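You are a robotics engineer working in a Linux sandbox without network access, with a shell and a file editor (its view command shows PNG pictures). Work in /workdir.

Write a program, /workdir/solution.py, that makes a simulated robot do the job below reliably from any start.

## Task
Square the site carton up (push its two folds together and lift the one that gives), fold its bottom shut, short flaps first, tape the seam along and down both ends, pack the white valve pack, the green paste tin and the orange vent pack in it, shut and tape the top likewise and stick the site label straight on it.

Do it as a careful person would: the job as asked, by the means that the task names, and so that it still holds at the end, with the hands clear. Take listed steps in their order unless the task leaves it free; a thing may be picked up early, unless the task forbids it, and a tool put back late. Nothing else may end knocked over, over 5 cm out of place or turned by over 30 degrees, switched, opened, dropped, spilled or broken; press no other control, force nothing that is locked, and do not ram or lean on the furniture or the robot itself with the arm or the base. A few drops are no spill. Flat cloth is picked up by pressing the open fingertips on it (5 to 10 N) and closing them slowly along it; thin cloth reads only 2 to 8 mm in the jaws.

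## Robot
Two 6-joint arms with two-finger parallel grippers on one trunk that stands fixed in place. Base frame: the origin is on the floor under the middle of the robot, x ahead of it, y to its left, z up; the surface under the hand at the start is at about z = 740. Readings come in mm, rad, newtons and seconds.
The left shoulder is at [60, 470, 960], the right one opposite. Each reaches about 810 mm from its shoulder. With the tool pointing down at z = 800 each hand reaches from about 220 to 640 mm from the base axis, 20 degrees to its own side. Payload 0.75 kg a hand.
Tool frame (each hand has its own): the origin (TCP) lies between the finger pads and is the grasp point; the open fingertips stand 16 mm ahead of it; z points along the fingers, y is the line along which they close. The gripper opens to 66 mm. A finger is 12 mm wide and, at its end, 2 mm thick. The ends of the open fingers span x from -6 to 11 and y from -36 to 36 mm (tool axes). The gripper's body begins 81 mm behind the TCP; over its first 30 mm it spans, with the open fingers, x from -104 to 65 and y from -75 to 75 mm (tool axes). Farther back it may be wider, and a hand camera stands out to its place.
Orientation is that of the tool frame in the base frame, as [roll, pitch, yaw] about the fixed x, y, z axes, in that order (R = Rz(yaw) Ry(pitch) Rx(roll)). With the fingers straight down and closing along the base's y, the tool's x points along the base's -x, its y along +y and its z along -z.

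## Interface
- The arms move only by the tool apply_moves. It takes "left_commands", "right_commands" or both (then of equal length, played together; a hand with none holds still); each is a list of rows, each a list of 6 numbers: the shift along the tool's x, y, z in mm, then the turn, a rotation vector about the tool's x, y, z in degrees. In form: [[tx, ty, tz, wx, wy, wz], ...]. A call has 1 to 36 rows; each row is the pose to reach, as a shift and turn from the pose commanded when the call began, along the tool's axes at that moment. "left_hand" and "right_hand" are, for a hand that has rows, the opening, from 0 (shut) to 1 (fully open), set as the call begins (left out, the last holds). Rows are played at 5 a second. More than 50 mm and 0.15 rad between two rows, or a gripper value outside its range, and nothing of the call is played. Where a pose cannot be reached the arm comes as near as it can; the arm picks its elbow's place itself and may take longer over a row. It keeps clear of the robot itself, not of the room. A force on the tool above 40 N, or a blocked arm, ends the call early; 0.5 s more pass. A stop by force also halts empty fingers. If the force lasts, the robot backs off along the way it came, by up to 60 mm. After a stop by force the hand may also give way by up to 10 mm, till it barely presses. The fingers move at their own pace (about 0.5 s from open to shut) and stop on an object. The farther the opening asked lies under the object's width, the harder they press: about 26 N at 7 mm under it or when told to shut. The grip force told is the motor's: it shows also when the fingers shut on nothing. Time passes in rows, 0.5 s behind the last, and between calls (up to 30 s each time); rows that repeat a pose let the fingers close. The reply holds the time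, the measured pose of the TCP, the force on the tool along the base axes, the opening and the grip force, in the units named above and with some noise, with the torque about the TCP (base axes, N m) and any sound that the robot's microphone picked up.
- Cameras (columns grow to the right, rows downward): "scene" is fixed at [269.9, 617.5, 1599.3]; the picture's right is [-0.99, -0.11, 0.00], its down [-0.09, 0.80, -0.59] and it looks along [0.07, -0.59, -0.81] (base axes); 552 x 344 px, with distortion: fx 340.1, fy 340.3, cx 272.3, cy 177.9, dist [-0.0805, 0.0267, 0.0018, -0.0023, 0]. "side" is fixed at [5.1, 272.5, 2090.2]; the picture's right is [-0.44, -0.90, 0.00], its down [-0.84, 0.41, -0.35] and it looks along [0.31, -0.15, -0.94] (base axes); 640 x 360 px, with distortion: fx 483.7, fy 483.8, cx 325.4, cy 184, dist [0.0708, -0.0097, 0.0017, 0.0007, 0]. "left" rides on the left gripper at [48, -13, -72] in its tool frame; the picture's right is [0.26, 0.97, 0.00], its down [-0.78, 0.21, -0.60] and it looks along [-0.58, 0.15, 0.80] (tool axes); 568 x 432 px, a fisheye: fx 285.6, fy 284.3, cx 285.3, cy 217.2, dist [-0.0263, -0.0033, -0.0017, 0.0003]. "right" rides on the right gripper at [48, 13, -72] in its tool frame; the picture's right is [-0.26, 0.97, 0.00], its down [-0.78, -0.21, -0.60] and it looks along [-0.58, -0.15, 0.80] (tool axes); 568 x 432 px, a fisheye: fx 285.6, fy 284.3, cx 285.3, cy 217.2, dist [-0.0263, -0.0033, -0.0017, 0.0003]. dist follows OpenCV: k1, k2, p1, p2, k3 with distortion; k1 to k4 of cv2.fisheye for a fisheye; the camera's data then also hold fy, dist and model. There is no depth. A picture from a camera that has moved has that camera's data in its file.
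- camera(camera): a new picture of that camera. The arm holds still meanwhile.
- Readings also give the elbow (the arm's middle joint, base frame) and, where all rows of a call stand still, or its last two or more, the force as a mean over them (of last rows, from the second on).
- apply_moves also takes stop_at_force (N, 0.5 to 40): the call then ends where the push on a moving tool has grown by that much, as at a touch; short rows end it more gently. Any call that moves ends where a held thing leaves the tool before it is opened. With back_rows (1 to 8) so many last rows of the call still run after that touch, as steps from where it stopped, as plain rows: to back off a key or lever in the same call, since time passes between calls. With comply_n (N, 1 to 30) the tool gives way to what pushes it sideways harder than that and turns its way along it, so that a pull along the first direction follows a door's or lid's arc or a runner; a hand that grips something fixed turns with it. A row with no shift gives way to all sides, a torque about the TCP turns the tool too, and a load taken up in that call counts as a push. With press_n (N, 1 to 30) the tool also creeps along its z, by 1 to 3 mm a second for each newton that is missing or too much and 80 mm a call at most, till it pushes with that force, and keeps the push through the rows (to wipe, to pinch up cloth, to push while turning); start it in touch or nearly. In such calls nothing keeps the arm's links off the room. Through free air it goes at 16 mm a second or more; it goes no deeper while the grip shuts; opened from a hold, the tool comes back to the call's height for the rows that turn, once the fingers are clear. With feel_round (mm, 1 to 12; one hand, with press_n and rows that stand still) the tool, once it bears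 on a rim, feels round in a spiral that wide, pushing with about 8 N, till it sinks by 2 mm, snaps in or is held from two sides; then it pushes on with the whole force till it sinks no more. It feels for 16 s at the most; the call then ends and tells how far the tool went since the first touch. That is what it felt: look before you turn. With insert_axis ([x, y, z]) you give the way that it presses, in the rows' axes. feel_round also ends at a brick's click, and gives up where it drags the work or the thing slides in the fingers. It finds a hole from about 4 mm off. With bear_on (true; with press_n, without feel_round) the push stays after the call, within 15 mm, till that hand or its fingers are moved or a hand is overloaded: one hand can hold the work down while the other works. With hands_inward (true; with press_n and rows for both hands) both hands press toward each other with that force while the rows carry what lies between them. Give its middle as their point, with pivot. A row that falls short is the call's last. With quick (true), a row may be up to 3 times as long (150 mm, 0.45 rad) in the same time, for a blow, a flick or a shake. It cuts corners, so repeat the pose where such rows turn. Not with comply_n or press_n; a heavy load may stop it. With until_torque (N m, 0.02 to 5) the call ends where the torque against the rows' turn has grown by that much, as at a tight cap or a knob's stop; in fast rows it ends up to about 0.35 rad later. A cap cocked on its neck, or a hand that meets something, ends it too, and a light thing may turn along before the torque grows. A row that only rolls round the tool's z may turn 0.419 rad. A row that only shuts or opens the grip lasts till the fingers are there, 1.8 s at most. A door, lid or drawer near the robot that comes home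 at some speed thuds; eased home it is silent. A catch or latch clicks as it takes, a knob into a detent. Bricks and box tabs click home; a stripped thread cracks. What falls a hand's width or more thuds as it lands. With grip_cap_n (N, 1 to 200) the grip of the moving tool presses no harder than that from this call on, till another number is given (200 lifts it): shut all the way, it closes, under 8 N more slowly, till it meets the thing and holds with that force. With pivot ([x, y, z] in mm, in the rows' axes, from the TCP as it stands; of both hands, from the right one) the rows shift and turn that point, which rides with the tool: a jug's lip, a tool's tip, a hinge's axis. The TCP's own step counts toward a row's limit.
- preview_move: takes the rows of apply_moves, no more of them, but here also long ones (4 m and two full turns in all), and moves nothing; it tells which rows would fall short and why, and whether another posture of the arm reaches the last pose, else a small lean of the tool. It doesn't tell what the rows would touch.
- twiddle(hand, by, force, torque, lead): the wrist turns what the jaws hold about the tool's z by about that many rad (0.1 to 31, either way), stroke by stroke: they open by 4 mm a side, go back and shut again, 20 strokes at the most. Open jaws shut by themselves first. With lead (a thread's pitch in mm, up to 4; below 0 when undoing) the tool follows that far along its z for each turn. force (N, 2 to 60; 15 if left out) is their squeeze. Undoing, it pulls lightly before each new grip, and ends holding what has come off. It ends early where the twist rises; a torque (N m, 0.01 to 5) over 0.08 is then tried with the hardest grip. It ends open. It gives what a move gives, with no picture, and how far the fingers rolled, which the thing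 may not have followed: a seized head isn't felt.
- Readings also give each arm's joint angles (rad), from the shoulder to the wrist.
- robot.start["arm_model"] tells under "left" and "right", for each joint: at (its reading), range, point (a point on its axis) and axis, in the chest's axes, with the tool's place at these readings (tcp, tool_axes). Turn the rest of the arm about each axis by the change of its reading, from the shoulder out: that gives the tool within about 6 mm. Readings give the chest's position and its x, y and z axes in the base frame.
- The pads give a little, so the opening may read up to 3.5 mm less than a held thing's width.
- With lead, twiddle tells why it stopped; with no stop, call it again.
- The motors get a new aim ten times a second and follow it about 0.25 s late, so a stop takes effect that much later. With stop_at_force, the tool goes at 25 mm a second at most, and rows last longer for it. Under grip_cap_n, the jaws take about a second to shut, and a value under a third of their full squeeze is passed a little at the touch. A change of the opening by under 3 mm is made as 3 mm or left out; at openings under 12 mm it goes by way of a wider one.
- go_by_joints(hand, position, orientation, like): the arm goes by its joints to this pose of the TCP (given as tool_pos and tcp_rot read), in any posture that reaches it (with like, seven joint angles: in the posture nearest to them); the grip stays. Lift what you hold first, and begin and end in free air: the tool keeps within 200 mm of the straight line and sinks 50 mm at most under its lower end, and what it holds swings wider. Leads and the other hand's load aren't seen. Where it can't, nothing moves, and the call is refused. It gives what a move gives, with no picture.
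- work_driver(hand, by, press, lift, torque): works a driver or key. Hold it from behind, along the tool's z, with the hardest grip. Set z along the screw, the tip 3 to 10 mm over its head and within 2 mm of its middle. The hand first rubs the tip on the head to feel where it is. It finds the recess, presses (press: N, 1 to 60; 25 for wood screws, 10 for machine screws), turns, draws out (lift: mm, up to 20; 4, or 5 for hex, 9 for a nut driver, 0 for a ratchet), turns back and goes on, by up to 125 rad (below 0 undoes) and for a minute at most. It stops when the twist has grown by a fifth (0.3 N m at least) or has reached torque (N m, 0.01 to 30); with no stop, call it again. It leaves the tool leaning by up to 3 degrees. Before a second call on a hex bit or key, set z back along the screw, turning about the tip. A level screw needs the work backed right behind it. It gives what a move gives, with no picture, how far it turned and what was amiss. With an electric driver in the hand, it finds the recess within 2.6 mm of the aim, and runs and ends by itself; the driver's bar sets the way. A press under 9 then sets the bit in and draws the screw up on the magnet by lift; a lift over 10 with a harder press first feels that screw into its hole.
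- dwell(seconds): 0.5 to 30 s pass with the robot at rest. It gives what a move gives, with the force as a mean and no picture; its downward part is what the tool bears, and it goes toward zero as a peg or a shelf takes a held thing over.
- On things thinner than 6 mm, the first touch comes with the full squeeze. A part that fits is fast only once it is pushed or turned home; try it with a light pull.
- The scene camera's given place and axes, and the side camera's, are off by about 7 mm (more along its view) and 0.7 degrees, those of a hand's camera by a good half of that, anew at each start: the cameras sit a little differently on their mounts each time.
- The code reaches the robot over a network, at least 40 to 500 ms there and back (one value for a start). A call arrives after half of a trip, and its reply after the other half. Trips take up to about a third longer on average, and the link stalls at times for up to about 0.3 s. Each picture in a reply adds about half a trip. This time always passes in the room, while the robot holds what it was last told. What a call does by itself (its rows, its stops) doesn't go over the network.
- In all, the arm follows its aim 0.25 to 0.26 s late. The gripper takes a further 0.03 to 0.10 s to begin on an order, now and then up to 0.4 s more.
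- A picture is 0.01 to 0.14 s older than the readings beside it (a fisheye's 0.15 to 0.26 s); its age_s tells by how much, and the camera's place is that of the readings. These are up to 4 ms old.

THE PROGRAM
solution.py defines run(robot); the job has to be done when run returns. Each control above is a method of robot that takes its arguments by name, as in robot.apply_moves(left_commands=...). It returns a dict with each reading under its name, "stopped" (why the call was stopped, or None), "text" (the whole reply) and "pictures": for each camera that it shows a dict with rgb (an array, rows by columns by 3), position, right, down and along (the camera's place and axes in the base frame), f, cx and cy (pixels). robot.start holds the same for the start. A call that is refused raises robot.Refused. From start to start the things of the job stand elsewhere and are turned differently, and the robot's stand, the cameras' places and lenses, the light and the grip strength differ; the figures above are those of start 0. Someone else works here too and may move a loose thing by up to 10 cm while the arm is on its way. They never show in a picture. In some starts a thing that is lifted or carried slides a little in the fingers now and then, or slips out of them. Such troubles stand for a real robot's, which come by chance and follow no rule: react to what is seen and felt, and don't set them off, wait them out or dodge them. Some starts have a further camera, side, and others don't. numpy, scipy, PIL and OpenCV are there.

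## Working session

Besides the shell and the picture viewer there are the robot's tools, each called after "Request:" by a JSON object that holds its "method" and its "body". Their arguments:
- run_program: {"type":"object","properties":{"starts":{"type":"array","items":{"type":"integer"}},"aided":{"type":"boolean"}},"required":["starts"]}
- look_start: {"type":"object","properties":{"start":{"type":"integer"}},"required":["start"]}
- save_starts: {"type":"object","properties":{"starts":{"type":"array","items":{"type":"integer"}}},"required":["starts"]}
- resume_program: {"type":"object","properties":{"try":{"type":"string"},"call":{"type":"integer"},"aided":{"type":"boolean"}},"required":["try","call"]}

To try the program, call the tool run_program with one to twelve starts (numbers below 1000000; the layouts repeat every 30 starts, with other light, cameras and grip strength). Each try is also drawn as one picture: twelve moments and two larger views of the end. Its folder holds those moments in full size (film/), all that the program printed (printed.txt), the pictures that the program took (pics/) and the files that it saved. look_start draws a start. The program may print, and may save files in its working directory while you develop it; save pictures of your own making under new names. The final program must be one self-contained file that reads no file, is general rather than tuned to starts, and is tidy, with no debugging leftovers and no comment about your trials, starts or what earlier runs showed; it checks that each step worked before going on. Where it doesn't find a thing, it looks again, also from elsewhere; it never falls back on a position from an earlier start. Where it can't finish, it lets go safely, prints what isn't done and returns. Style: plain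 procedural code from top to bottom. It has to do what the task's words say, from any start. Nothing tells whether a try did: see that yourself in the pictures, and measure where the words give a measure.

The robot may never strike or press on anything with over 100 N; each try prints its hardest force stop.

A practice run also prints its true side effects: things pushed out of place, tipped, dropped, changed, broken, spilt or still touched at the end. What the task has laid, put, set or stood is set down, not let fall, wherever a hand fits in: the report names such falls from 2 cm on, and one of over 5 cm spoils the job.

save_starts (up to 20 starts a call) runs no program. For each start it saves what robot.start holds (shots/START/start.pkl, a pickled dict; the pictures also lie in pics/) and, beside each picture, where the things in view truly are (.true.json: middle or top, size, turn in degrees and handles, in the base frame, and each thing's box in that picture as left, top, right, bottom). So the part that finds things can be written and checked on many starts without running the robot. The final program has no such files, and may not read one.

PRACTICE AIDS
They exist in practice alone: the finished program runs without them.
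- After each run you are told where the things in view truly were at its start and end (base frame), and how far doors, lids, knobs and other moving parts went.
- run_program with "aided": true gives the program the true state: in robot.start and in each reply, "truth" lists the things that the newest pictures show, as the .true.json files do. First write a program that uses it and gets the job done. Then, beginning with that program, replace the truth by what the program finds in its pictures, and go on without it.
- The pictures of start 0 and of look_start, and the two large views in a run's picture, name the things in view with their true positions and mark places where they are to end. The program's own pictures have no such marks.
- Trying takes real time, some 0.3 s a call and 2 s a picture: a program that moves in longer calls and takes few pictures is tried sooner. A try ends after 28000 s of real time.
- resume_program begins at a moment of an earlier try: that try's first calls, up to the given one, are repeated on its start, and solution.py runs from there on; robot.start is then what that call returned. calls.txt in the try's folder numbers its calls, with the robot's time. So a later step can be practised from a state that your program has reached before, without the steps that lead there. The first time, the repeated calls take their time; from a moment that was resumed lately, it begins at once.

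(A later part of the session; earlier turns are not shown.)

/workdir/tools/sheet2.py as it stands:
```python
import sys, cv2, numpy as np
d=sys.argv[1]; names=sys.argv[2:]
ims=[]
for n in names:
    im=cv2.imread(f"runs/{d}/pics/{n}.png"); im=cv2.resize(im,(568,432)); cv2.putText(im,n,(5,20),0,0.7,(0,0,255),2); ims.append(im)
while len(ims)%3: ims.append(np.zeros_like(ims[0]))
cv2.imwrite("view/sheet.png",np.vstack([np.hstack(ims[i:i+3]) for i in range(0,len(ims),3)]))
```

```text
truly, at the start (base frame, mm): site carton middle [440.0, -182.0, 742.0], turned -64.0 degrees; white valve pack middle [422.0, 49.0, 759.0], turned -157.0 degrees; site carton inside top [400.0, -202.0, 818.0], turned -64.0 degrees; green paste tin middle [297.0, 72.0, 758.0], turned 47.0 degrees; orange vent pack middle [311.0, 218.0, 756.0], turned 43.0 degrees; site label middle [556.0, 100.0, 815.0], turned -59.0 degrees; site carton back bottom flap middle [427.0, -356.0, 751.0], turned to 0.0 degrees (shut 90.0, open 0.0); site carton back wall middle [507.0, -316.0, 751.0], turned to 178.0 degrees (shut 90.0, open 0.0); site carton front bottom flap middle [361.0, -221.0, 742.0], turned to 0.0 degrees (shut 90.0, open 0.0); site carton left bottom flap middle [348.0, -188.0, 748.0], turned to 0.0 degrees (shut 90.0, open 0.0); site carton left wall middle [425.0, -150.0, 748.0], turned to 2.0 degrees (shut 90.0, open 0.0); site carton back top flap middle [586.0, -277.0, 751.0], turned to 0.0 degrees (shut 90.0, open 0.0); site carton front top flap middle [520.0, -142.0, 742.0], turned to 0.0 degrees (shut 90.0, open 0.0); site carton left top flap middle [501.0, -113.0, 748.0], turned to 0.0 degrees (shut 90.0, open 0.0); blue tape gun middle [469.0, -557.0, 769.0], turned 29.0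 degrees; label feeder middle [578.0, 113.0, 777.0], turned -59.0 degrees
truly, at the end (base frame, mm): site carton middle [466.0, -103.0, 792.0], turned -40.0 degrees; white valve pack middle [377.0, -109.0, 766.0], turned -129.0 degrees; site carton inside top [416.0, -162.0, 748.0], turned -40.0 degrees; green paste tin middle [488.0, -178.0, 765.0], turned 25.0 degrees; orange vent pack middle [432.0, -144.0, 759.0], turned 50.0 degrees; site label middle [436.0, -136.0, 845.0], turned -131.0 degrees; blue tape gun middle [468.0, -558.0, 769.0], turned 28.0 degrees; site carton back top flap middle [391.0, -191.0, 843.0], turned to 90.2 degrees (shut 90.0, open 0.0); site carton right top flap middle [472.0, -209.0, 839.0], turned to 90.0 degrees (shut 90.0, open 0.0); site carton back wall middle [366.0, -220.0, 792.0], turned to 89.9 degrees (shut 90.0, open 0.0)
truly, parts that move: site carton back bottom flap turns from 90 (shut) to 0 (open) degrees: 0 at the start, -0.5 to 90.3 on the way, 90 at the end; site carton back wall turns from 90 (shut) to 0 (open) degrees: 178 at the start, 45 to 178 on the way, 89.9 at the end; site carton front bottom flap turns from 90 (shut) to 0 (open) degrees: 0 at the start, -4.6 to 90.3 on the way, 90 at the end; site carton left bottom flap turns from 90 (shut) to 0 (open) degrees: 0 at the start, 0 to 135.4 on the way, 89.7 at the end; site carton left wall turns from 90 (shut) to 0 (open) degrees: 2 at the start, 2 to 135 on the way, 90.1 at the end; site carton back top flap turns from 90 (shut) to 0 (open) degrees: 0 at the start, -0.7 to 90.3 on the way, 90.2 at the end; site carton front top flap turns from 90 (shut) to 0 (open) degrees: 0 at the start, -2.3 to 90.3 on the way, 90.3 at the end; site carton left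 top flap turns from 90 (shut) to 0 (open) degrees: 0 at the start, 0 to 129.4 on the way, 90 at the end
Tape: 227 mm along the seam, and down the ends 50 mm and 50 mm
Mishap: stopped in row 10 (right hand): the held thing left the tool; the commanded pose is now the measured one
Tape: 227 mm along the seam, and down the ends 50 mm and 50 mm
Label: -0.3 degrees askew
The carton is packed, taped and labelled.

start 183: the program ran to its end; ended at 891 s after 356 calls; force stops 0; side effects: none; picture: runs/122_start183/film.png
truly, at the start (base frame, mm): site carton middle [415.0, 25.0, 742.0], turned -90.0 degrees; white valve pack middle [358.0, 182.0, 759.0], turned 168.0 degrees; site carton inside top [370.0, 25.0, 818.0], turned -90.0 degrees; green paste tin middle [583.0, 135.0, 758.0], turned -13.0 degrees; orange vent pack middle [320.0, 335.0, 756.0], turned 155.0 degrees; site label middle [530.0, 250.0, 815.0], turned -90.0 degrees; site carton back bottom flap middle [326.0, -125.0, 751.0], turned to 0.0 degrees (shut 90.0, open 0.0); label feeder middle [556.0, 250.0, 777.0], turned -90.0 degrees; site carton front bottom flap middle [326.0, 25.0, 742.0], turned to 0.0 degrees (shut 90.0, open 0.0); site carton right bottom flap middle [330.0, -160.0, 744.0], turned to -0.0 degrees (shut 90.0, open 0.0); site carton left bottom flap middle [330.0, 60.0, 748.0], turned to 0.0 degrees (shut 90.0, open 0.0); site carton back wall middle [415.0, -125.0, 751.0], turned to 178.0 degrees (shut 90.0, open 0.0); site carton right wall middle [415.0, -160.0, 744.0], turned to 2.0 degrees (shut 90.0, open 0.0); site carton left wall middle [415.0, 60.0, 748.0], turned to 2.0 degrees (shut 90.0, open 0.0); site carton back top flap middle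 [504.0, -125.0, 751.0], turned to 0.0 degrees (shut 90.0, open 0.0); site carton right top flap middle [500.0, -160.0, 744.0], turned to -0.0 degrees (shut 90.0, open 0.0)
truly, at the end (base frame, mm): site carton middle [406.0, 0.0, 850.0], turned -179.0 degrees; white valve pack middle [424.0, 360.0, 759.0], turned 143.0 degrees; site carton inside top [333.0, -45.0, 827.0], turned -179.0 degrees; green paste tin middle [581.0, 379.0, 758.0], turned -12.0 degrees; orange vent pack middle [320.0, 335.0, 756.0], turned 155.0 degrees; site label middle [530.0, 250.0, 815.0], turned -90.0 degrees; blue tape gun middle [520.0, -495.0, 769.0], turned 14.0 degrees
truly, parts that move: site carton back bottom flap turns from 90 (shut) to 0 (open) degrees: 0 at the start, 0 to 0 on the way, 0 at the end; site carton front bottom flap turns from 90 (shut) to 0 (open) degrees: 0 at the start, 0 to 1.4 on the way, 0.7 at the end; site carton right bottom flap turns from 90 (shut) to 0 (open) degrees: -0 at the start, -0 to 0.1 on the way, 0.1 at the end; site carton left bottom flap turns from 90 (shut) to 0 (open) degrees: 0 at the start, 0 to 4.6 on the way, 1 at the end; site carton back wall turns from 90 (shut) to 0 (open) degrees: 178 at the start, 45 to 178 on the way, 106.9 at the end; site carton right wall turns from 90 (shut) to 0 (open) degrees: 2 at the start, 2 to 135 on the way, 73.1 at the end; site carton left wall turns from 90 (shut) to 0 (open) degrees: 2 at the start, 2 to 135 on the way, 73.1 at the end; site carton back top flap turns from 90 (shut) to 0 (open) degrees: 0 at the start, 0 to 0.1 on the way, 0.1 at the end
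Mishap: the carton does not look as it should
Mishap: the carton does not look as it should
Mishap: the carton does not look as it should
Mishap: the carton does not look as it should
Mishap: the carton does not look as it should
Mishap: the carton does not look as it should
Not done: square the carton up; stand it up; fold its bottom shut; tape the bottom; turn it over; pack the valve pack; pack the paste tin; pack the vent pack; fold its top shut; tape the top; stick the label on; put the tape gun back; clear the hands

start 184: the program ran to its end; ended at 1813 s after 852 calls; force stops 0; side effects: none; picture: runs/122_start184/film.png
truly, at the start (base frame, mm): site carton middle [415.0, -75.0, 742.0], turned -90.0 degrees; white valve pack middle [558.0, 272.0, 759.0], turned -89.0 degrees; site carton inside top [370.0, -75.0, 818.0], turned -90.0 degrees; green paste tin middle [315.0, 92.0, 758.0], turned 2.0 degrees; orange vent pack middle [402.0, 265.0, 756.0], turned -163.0 degrees; site label middle [530.0, 150.0, 815.0], turned -90.0 degrees; site carton back bottom flap middle [326.0, -225.0, 751.0], turned to 0.0 degrees (shut 90.0, open 0.0); site carton front bottom flap middle [326.0, -75.0, 742.0], turned to 0.0 degrees (shut 90.0, open 0.0); site carton left bottom flap middle [330.0, -40.0, 748.0], turned to 0.0 degrees (shut 90.0, open 0.0); site carton back wall middle [415.0, -225.0, 751.0], turned to 178.0 degrees (shut 90.0, open 0.0); site carton right bottom flap middle [330.0, -260.0, 744.0], turned to -0.0 degrees (shut 90.0, open 0.0); site carton left wall middle [415.0, -40.0, 748.0], turned to 2.0 degrees (shut 90.0, open 0.0); site carton right wall middle [415.0, -260.0, 744.0], turned to 2.0 degrees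 (shut 90.0, open 0.0); site carton back top flap middle [504.0, -225.0, 751.0], turned to 0.0 degrees (shut 90.0, open 0.0); site carton front top flap middle [504.0, -75.0, 742.0], turned to 0.0 degrees (shut 90.0, open 0.0); site carton left top flap middle [500.0, -40.0, 748.0], turned to 0.0 degrees (shut 90.0, open 0.0)
truly, at the end (base frame, mm): site carton middle [466.0, -95.0, 792.0], turned -41.0 degrees; white valve pack middle [372.0, -98.0, 766.0], turned -128.0 degrees; green paste tin middle [484.0, -169.0, 765.0], turned -13.0 degrees; orange vent pack middle [428.0, -132.0, 759.0], turned -130.0 degrees; site label middle [431.0, -123.0, 845.0], turned -131.0 degrees; blue tape gun middle [444.0, -482.0, 769.0], turned 10.0 degrees; site carton right top flap middle [470.0, -198.0, 839.0], turned to 90.0 degrees (shut 90.0, open 0.0); site carton back top flap middle [386.0, -179.0, 843.0], turned to 90.1 degrees (shut 90.0, open 0.0); site carton back wall middle [361.0, -207.0, 792.0], turned to 88.0 degrees (shut 90.0, open 0.0)
truly, parts that move: site carton back bottom flap turns from 90 (shut) to 0 (open) degrees: 0 at the start, -0.6 to 90.3 on the way, 90 at the end; site carton front bottom flap turns from 90 (shut) to 0 (open) degrees: 0 at the start, -5.3 to 90.3 on the way, 90 at the end; site carton left bottom flap turns from 90 (shut) to 0 (open) degrees: 0 at the start, 0 to 136.7 on the way, 89.7 at the end; site carton back wall turns from 90 (shut) to 0 (open) degrees: 178 at the start, 45 to 178 on the way, 88 at the end; site carton right bottom flap turns from 90 (shut) to 0 (open) degrees: -0 at the start, -0 to 131.2 on the way, 89.7 at the end; site carton left wall turns from 90 (shut) to 0 (open) degrees: 2 at the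 start, 2 to 135 on the way, 92 at the end; site carton right wall turns from 90 (shut) to 0 (open) degrees: 2 at the start, 2 to 135 on the way, 92 at the end; site carton back top flap turns from 90 (shut) to 0 (open) degrees: 0 at the start, -1.3 to 90.3 on the way, 90.1 at the end
Tape: 227 mm along the seam, and down the ends 50 mm and 50 mm
Tape: 227 mm along the seam, and down the ends 50 mm and 50 mm
Label: 0.2 degrees askew
The carton is packed, taped and labelled.
```

```bash
cd /workdir; cat src/j_square.py; ls runs/122_start183/pics | grep png | sort -n | tr '\n' ' '
```

```text
# ---------------------------------------------------------------- squaring the carton and standing it up

def drag_flat(places, alongs):
    """Lead the flat carton through some places under the open fingertips of one hand or both."""
    ways = {hand: plan_press(hand, places, options)[1] for hand, options in alongs.items()}
    flat = "flat carton" in S["at"]
    for hand, way in ways.items():
        travel(hand, shifted(way[0], (110 if flat else 180) * Z), then=way * (len(ways) == 1),
               width=66 if len(ways) == 1 else 58)
    if flat and not still_there("flat carton", R):
        raise Trouble("the flat carton is no longer where it was")
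    press = {hand: -8 * Z for hand in ways}
    follow({hand: [shifted(way[0], 12 * Z)] for hand, way in ways.items()}, 90)
    follow({hand: way[:1] for hand, way in ways.items()}, 30, push={hand: 0 * Z for hand in ways})
    bear(press)
    follow({hand: way[1:] for hand, way in ways.items()}, 45, push=press)
    follow({hand: [shifted(way[-1], (way[-1] - tool(hand))[:3, 3] * [1, 1, 0])] for hand, way in ways.items()},
           30, push=press)
    for hand in ways:
        S["aim"][hand] = joints(hand)
    bear({hand: 0 * Z for hand in ways})
    follow({hand: [shifted(tool(hand), 50 * Z)] for hand in ways}, 70)
    note("flat carton", places[-1])


def plan_squaring(F, K, skip):
    """The flat carton's way to a place where it can be squared: slid there, or slid, turned and slid again."""
    rating, (G,) = plan_flat(F, K, skip)
    plans = [(rating + 4, [G])]
    for by in np.array([-70, -80, -60]) - yaw_of(F) if rating < 12 else ():
        first, (P,) = plan_turn(F, by, skip)
        Q = turning(P, by)[-1]
        second, (G,) = plan_flat(Q, K, skip)
        plans.append((min(first + 5, second), [P, Q, G]))
    return max(plans, key=lambda plan: plan[0])[1]


def prepare_squaring():
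    """Clear the goods and the gun out of the way, and bring the flat carton to where it has room."""
    loose = {*MOVABLE, "tape gun"}
    for attempt in range(8):
        K = S["work"] = plan_work(STILTS, loose)
        zones = [block(placed(K[0, 3] - 10, K[1, 3] + 15, 0), [420, 400, 400]), block(plan_packing(loose), [290, 240, 400])]
        F = see("flat carton")
        way = [F] if rate_flat(F, K, loose) > 12 - 2 * attempt else plan_squaring(F, K, loose)
        swept = [between(a, b, t) for a, b in zip([F] + way, way) for t in (0.25, 0.5, 0.75, 1) if way[0] is not F]
        fixed = make_room(zones + [block(W, [410, 290, 400]) for W in swept]
                          + [block(way[-1], [670, 290, 400], [-35, 0, 0])])
        if loose & fixed:
            loose -= fixed
        elif way[0] is F:
            return
        elif len(way) > 1 and np.hypot(*(way[0] - F)[:2, 3]) < 20:
            drag_flat([between(F, way[1], t) for t in np.linspace(0, 1, 5)], {L: (-120, -150), R: (100,)})
        elif np.hypot(*(way[0] - F)[:2, 3]) > 3:
            drag_flat([F, way[0]], {R: (0, 40, 80)})
    raise Trouble("the flat carton could not be brought to a place with room to square it")


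def note_opened():
    """The carton may be flat no longer: till it is seen again, it is taken to have sprung half open."""
    del S["room"]["flat carton"]
    note_carton(lying(front_wall(S["at"].pop("flat carton")), 28))


def open_fold(rise):
    """Push the flat carton's folds together and lift the right one; let go again if it does not give."""
    B = front_wall(S["at"]["flat carton"])
    stop = plan_stop(B)[1]
    travel(L, shifted(stop_finger(B, *stop, 14), 90 * Z), width=0)
    travel(R, shifted(fold_push(B, 2, 14), 90 * Z), width=24)
    if not still_there("flat carton", R):
        raise Trouble("the flat carton is no longer where it was")
    B = front_wall(S["at"]["flat carton"])
    floor = {L: stop_finger(B, *stop, 12), R: fold_push(B, 2, 34, 1.1 - fold_line(2)[2])}
    follow({hand: [shifted(T, 8 * Z)] for hand, T in floor.items()}, 70)
    follow({hand: [shifted(T, -3 * Z)] for hand, T in floor.items()}, 15, push={hand: -1.5 * Z for hand in SIDE})
    low = {hand: np.clip((tool(hand) - T)[2, 3], -4, 4) for hand, T in floor.items()}

    def right(angle, back=0.0):
        return fold_push(B, angle, back, rise + low[R])

    def squeeze(newtons):
        return {L: newtons * B[:3, 0] - 1.5 * Z, R: -newtons * B[:3, 0]}

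    note_opened()
    follow({R: [shifted(right(2, 30), 12 * Z)]}, 40)
    follow({R: [shifted(right(2, 8), 3 * Z)]}, 30)
    follow({L: [shifted(stop_finger(B, *stop), low[L] * Z)], R: [right(2)]}, 15, push=squeeze(1))
    bear(squeeze(6))
    follow({R: [right(11)]}, 25, push=squeeze(6))
    for share in (0.5, 0.67, 0.84, 1):
        bear(squeeze(share * hardest_squeeze(B)), 5)
    follow({R: [right(20), right(35)]}, 30, push=squeeze(9))
    spans = [np.linalg.norm(at(tool(R), TIP) - at(tool(L), TIP)),
             np.linalg.norm(at(right(35), TIP) - at(stop_finger(B, *stop), TIP))]
    if abs(spans[0] - spans[1] + 5) > 13:
        follow({R: [right(20), right(2)]}, 30, push=squeeze(5))
        bear(squeeze(0))
        follow({L: [floor[L], shifted(floor[L], 60 * Z)], R: [right(2, 12), shifted(right(2, 12), 60 * Z)]}, 60)
        return
    follow({R: [right(a) for a in (45, 57, 69, 80)]}, 45, push=squeeze(3))
    follow({R: [right(a) for a in (67, 54, 41, 28)]}, 45, push=squeeze(0))
    follow({L: [floor[L], shifted(floor[L], 60 * Z)], R: [right(28, 20), backed(right(28, 20), 50)]}, 60)


def fold_over():
    """Take the raised fold between the right fingers and bring it so far over that the tube springs back square."""
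    box = S["carton"]
    start, B = box["shear"] + 90, lying_on(box)
    stop = plan_stop(B, tilts=(47, 43, 39, 35), way=UNDER_WALL)[1]
    backing = [stop_finger(B, *stop, *step) for step in UNDER_WALL]
    travel(L, backing[0], then=backing, width=0)
    follow({L: backing[1:]}, 50)
    travel(R, fold_fork(B, start, 45), width=24)
    follow({R: [fold_fork(B, start, 8)]}, 40)
    way = np.linspace(start, max(start, stop[0] + 55), 7)  # till the left wall comes up to the left gripper's body
    follow({R: [fold_fork(B, a, b) for a, b in zip(way, (4, 3, 2, 1, 0, 0, 0))]}, 40, push={R: -2 * B[:3, 0] - 2 * Z})
    newtons = 15 if start < 60 else 8  # downward, so that stiff creases do not shove the tube's floor away along the bench
    bear({R: -newtons * (Z + 0.15 * B[:3, 0])})
    follow({L: backing[-2::-1]}, 70)
    follow({R: [fold_fork(B, a) for a in np.linspace(way[-1], 108, 4)[1:]]}, 25, push={R: -(newtons - 1) * Z})
    note_carton(lying(B, 108))
    travel(L, PARKED, width=66)
    seen, share = fit_carton(S["carton"], peer(L, at(B, 75 * Z), 400) + [look(R)], 20)
    farthest = 138 if share > 0.5 and seen["shear"] > 4 else 108
    follow({R: [fold_fork(B, a) for a in np.linspace(108, farthest, 4)]}, 40, push={R: -4 * Z})
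    follow({R: [fold_fork(B, a) for a in np.linspace(farthest, farthest - 42, 7)[1:]]}, 40, push={R: -2 * Z})
    withdraw(R, 30, 40, 50)
    note_carton(lying(B, farthest - 48))


def square_up():
    """Open the flat carton into a tube, and fold that over till it stays square."""
    for _ in range(14):
        if "flat carton" in S["at"]:
            S["pushes"] = S.get("pushes", 0) + 1
            if S["pushes"] > 1:
                prepare_squaring()
            open_fold((2.7, 1.2, 0.0, 1.8)[S["pushes"] % 4])
            continue
        B = lying_on(S["carton"])
        box = see_carton(S["carton"], play_mm=20, others=[lying(B, angle) for angle in (2, 15, 28, 60, 90)])
        if box["shear"] > -5 - 5 * S.get("overfolds", 0):
            return
        F = placed(*at(lying_on(box), 75 * X)[:2], yaw_of(box["K"]))
        if box["shear"] < -80:
            del S["room"]["carton"], S["carton"]
            note("flat carton", F)
        elif plan_stop(lying_on(box))[0] < 4:
            drag_flat([F, *plan_flat(F, S["work"], CARTON)[1]], {R: (0, 40, 80)})
            note_opened()
        else:
            fold_over()
            S["overfolds"] = min(S.get("overfolds", 0) + 1, 3)
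    raise Trouble("the carton could not be squared up")


def stand_up():
    """Take the lying tube by its upper near flap and the wall behind that, and stand it with that end up."""
    box = tube = S.setdefault("tube", S["carton"])
    for k in range(4):
        if k or S["mishaps"]:
            box = see_carton(S["carton"], others=[carton(S["work"]), tube])
        if box["K"][2, 2] > 0.5:
            return
        carry_carton(box, *raising_way(box, S["work"], *plan_raising(box, S["work"])[1]))
    raise Trouble("the carton does not stand")


def pinch(hand):
    if not 1.2 < set_grip(hand, 0, 4, grip_cap_n=200) < 7:
        raise Trouble("the carton's flap was missed")


def carry_carton(box, entry, carrying, leaving):
    travel(R, entry[0], then=entry + carrying + leaving, width=36)
    settle(R, entry[0])
    follow({R: entry[1:]}, 50)
    pinch(R)
    carry(R, np.zeros((0, 4)))
    follow({R: carrying[:-2]}, 90)
    follow({R: carrying[-2:]}, 35, push={R: -1 * Z})
    set_grip(R, 30)
    carry(R)
    note_carton(dict(box, K=carrying[-1] @ inv(entry[-1]) @ box["K"]))
    follow({R: leaving}, 70)


def carry_by_edges(poses, newtons):
    """Squeeze the carton between both hands by two upright edges, and take it through some poses."""
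    def squeeze(K, newtons, down=0.0):
        return {hand: -s * newtons * K[:3, :3] @ DIAGONAL - down * Z for hand, s in SIDE.items()}

    ways = {hand: plan_edge(hand, poses)[1] for hand in SIDE}
    for hand, way in ways.items():
        travel(hand, way[0], width=66)
    follow({hand: way[1:2] for hand, way in ways.items()}, 40, push=squeeze(poses[0], 0))
    bear(squeeze(poses[0], newtons), 5)
    for hand in SIDE:
        carry(hand, np.zeros((0, 4)))
    for k in range(1, len(poses)):
        follow({hand: [way[k + 1]] for hand, way in ways.items()}, 90 if k < len(poses) - 1 else 30,
               push=squeeze(poses[k], newtons))
    for hand in SIDE:
        carry(hand)
    bear(squeeze(poses[-1], newtons / 2, 3))
    bear(squeeze(poses[-1], 0), 5)
    follow({hand: way[-1:] for hand, way in ways.items()}, 50)


def place_carton(rate, seen=False):
    """See that the standing carton is at a place that is rated well, or else take it toward the work place."""
    for attempt in range(4):
        box = S["carton"] if seen and attempt == 0 else see_carton(S["carton"])
        off = gap(box["K"], S["work"])
        if rate(box["K"]) > 15 - 5 * attempt or np.hypot(*off[:2]) < 7 and abs(off[5]) < 2.5:
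            return box
        rating, way = plan_shift(box, S["work"])
        if rating > 0:
            carry_carton(box, *way)
            continue
        rating, (poses,) = choose(lambda poses: min(plan_edge(hand, poses)[0] for hand in SIDE),
                                  [(shifting(box["K"], between(box["K"], S["work"], t)),) for t in (1, 0.7, 0.4)], 5)
        if rating < 0:
            break
        carry_by_edges(poses, 12 if max(min(box["upper"]), min(box["lower"])) > 80 else 4)
        note_carton(dict(box, K=poses[-1]))
    if rate(S["carton"]["K"]) < 0:
        raise Trouble("the carton could not be put in place")
    return see_carton(S["carton"])


# ---------------------------------------------------------------- turning the carton over

def turn_over():
    """Roll the carton over between both hands, onto its taped end."""
    if "ways up" in S and min(see_carton(S["carton"], play_mm=22, others=S["ways up"])["lower"]) > 80:
        return
    box = place_carton(lambda K: plan_flip(K)[0] + 10, seen=True)
    poses = flipping(box["K"], *plan_flip(box["K"])[1])
    S["ways up"] = [box, carton(upright(poses[-1]), OPEN, SHUT)]
    carry_by_edges(poses, 15)
    see_carton(S["ways up"][1], play_mm=22, flaps=(12, 12, 12, 12))
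000_left.png 000_right.png 000_scene.png 000_side.png 005_left.png 009_left.png 013_left.png 017_left.png 021_left.png 024_left.png 029_left.png 035_right.png 039_right.png 043_right.png 047_right.png 051_right.png 054_right.png 059_right.png 065_left.png 068_right.png 072_left.png 076_right.png 081_left.png 097_left.png 101_right.png 105_left.png 122_right.png 126_right.png 131_right.png 136_right.png 145_right.png 158_left.png 161_right.png 165_right.png 187_left.png 191_right.png 208_left.png 210_right.png 218_left.png 222_right.png 239_left.png 241_right.png 247_left.png 252_right.png 255_left.png 258_right.png 262_left.png 265_right.png 277_left.png 280_right.png 284_left.png 287_right.png 290_left.png 293_right.png 304_left.png 308_right.png 311_left.png 314_right.png 317_left.png 320_right.png 331_left.png 334_right.png 338_left.png 341_right.png 344_left.png 347_right.png 358_left.png 361_right.png 364_left.png 368_right.png 371_left.png 374_right.png 385_left.png 388_right.png 391_left.png 394_right.png 397_left.png 400_right.png 
```

View /workdir/runs/122_start183/film.png

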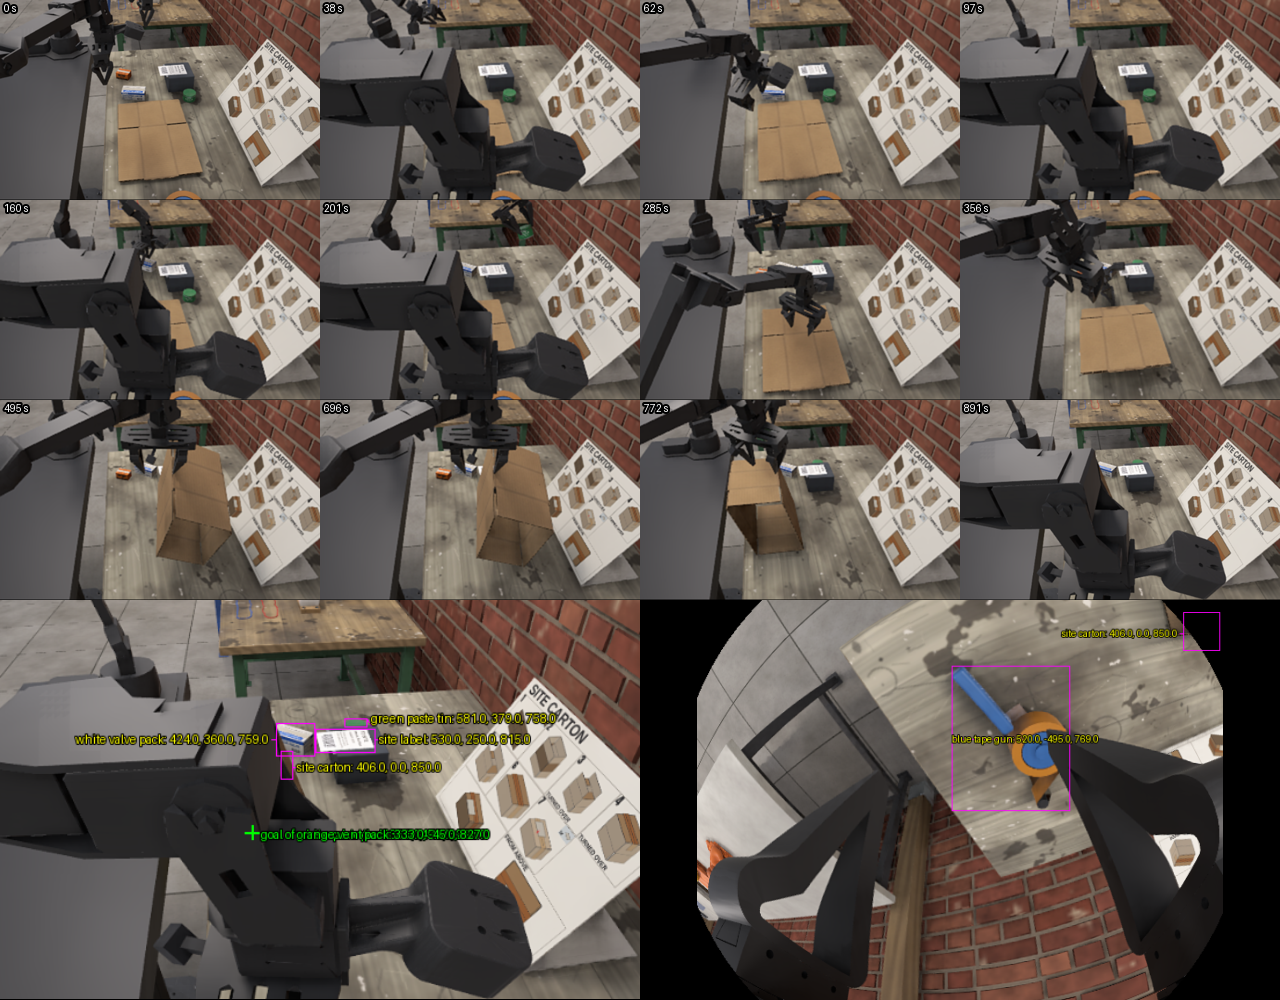

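```bash
cd /workdir && python3 tools/sheet2.py 122_start183 187_left 191_right 208_left 210_right 218_left 222_right 239_left 241_right 247_left 252_right 255_left 258_right; cat tools/calls.py; python3 tools/calls.py 122_start183 165 232 | cut -c1-200
```

```text
import glob,os,sys
d='/workdir/runs/'+sys.argv[1]; a,b=map(int,sys.argv[2:4])
pics=sorted((os.path.basename(p)[:-4] for p in glob.glob(d+'/pics/*.png') if not os.path.basename(p).startswith('000')),key=lambda n:int(n.split('_')[0]))
k=0
for l in (l.split() for l in open(d+'/calls.txt')):
    s=f'{l[0]} {l[1]} {l[3][:2]}'
    if l[-1]=='camera': s+=' '+pics[k]; k+=1
    if a<=int(l[0])<=b: print(s,end=' | ')
165 375.8 ap | 166 378.1 ap | 167 381.5 ap | 168 383.3 ap | 169 386.9 ap | 170 388.2 dw | 171 388.5 ca 208_left | 172 389.9 dw | 173 390.2 ca 210_right | 174 392.6 ap | 175 395.4 ap | 176 400.0 ap | 1
```

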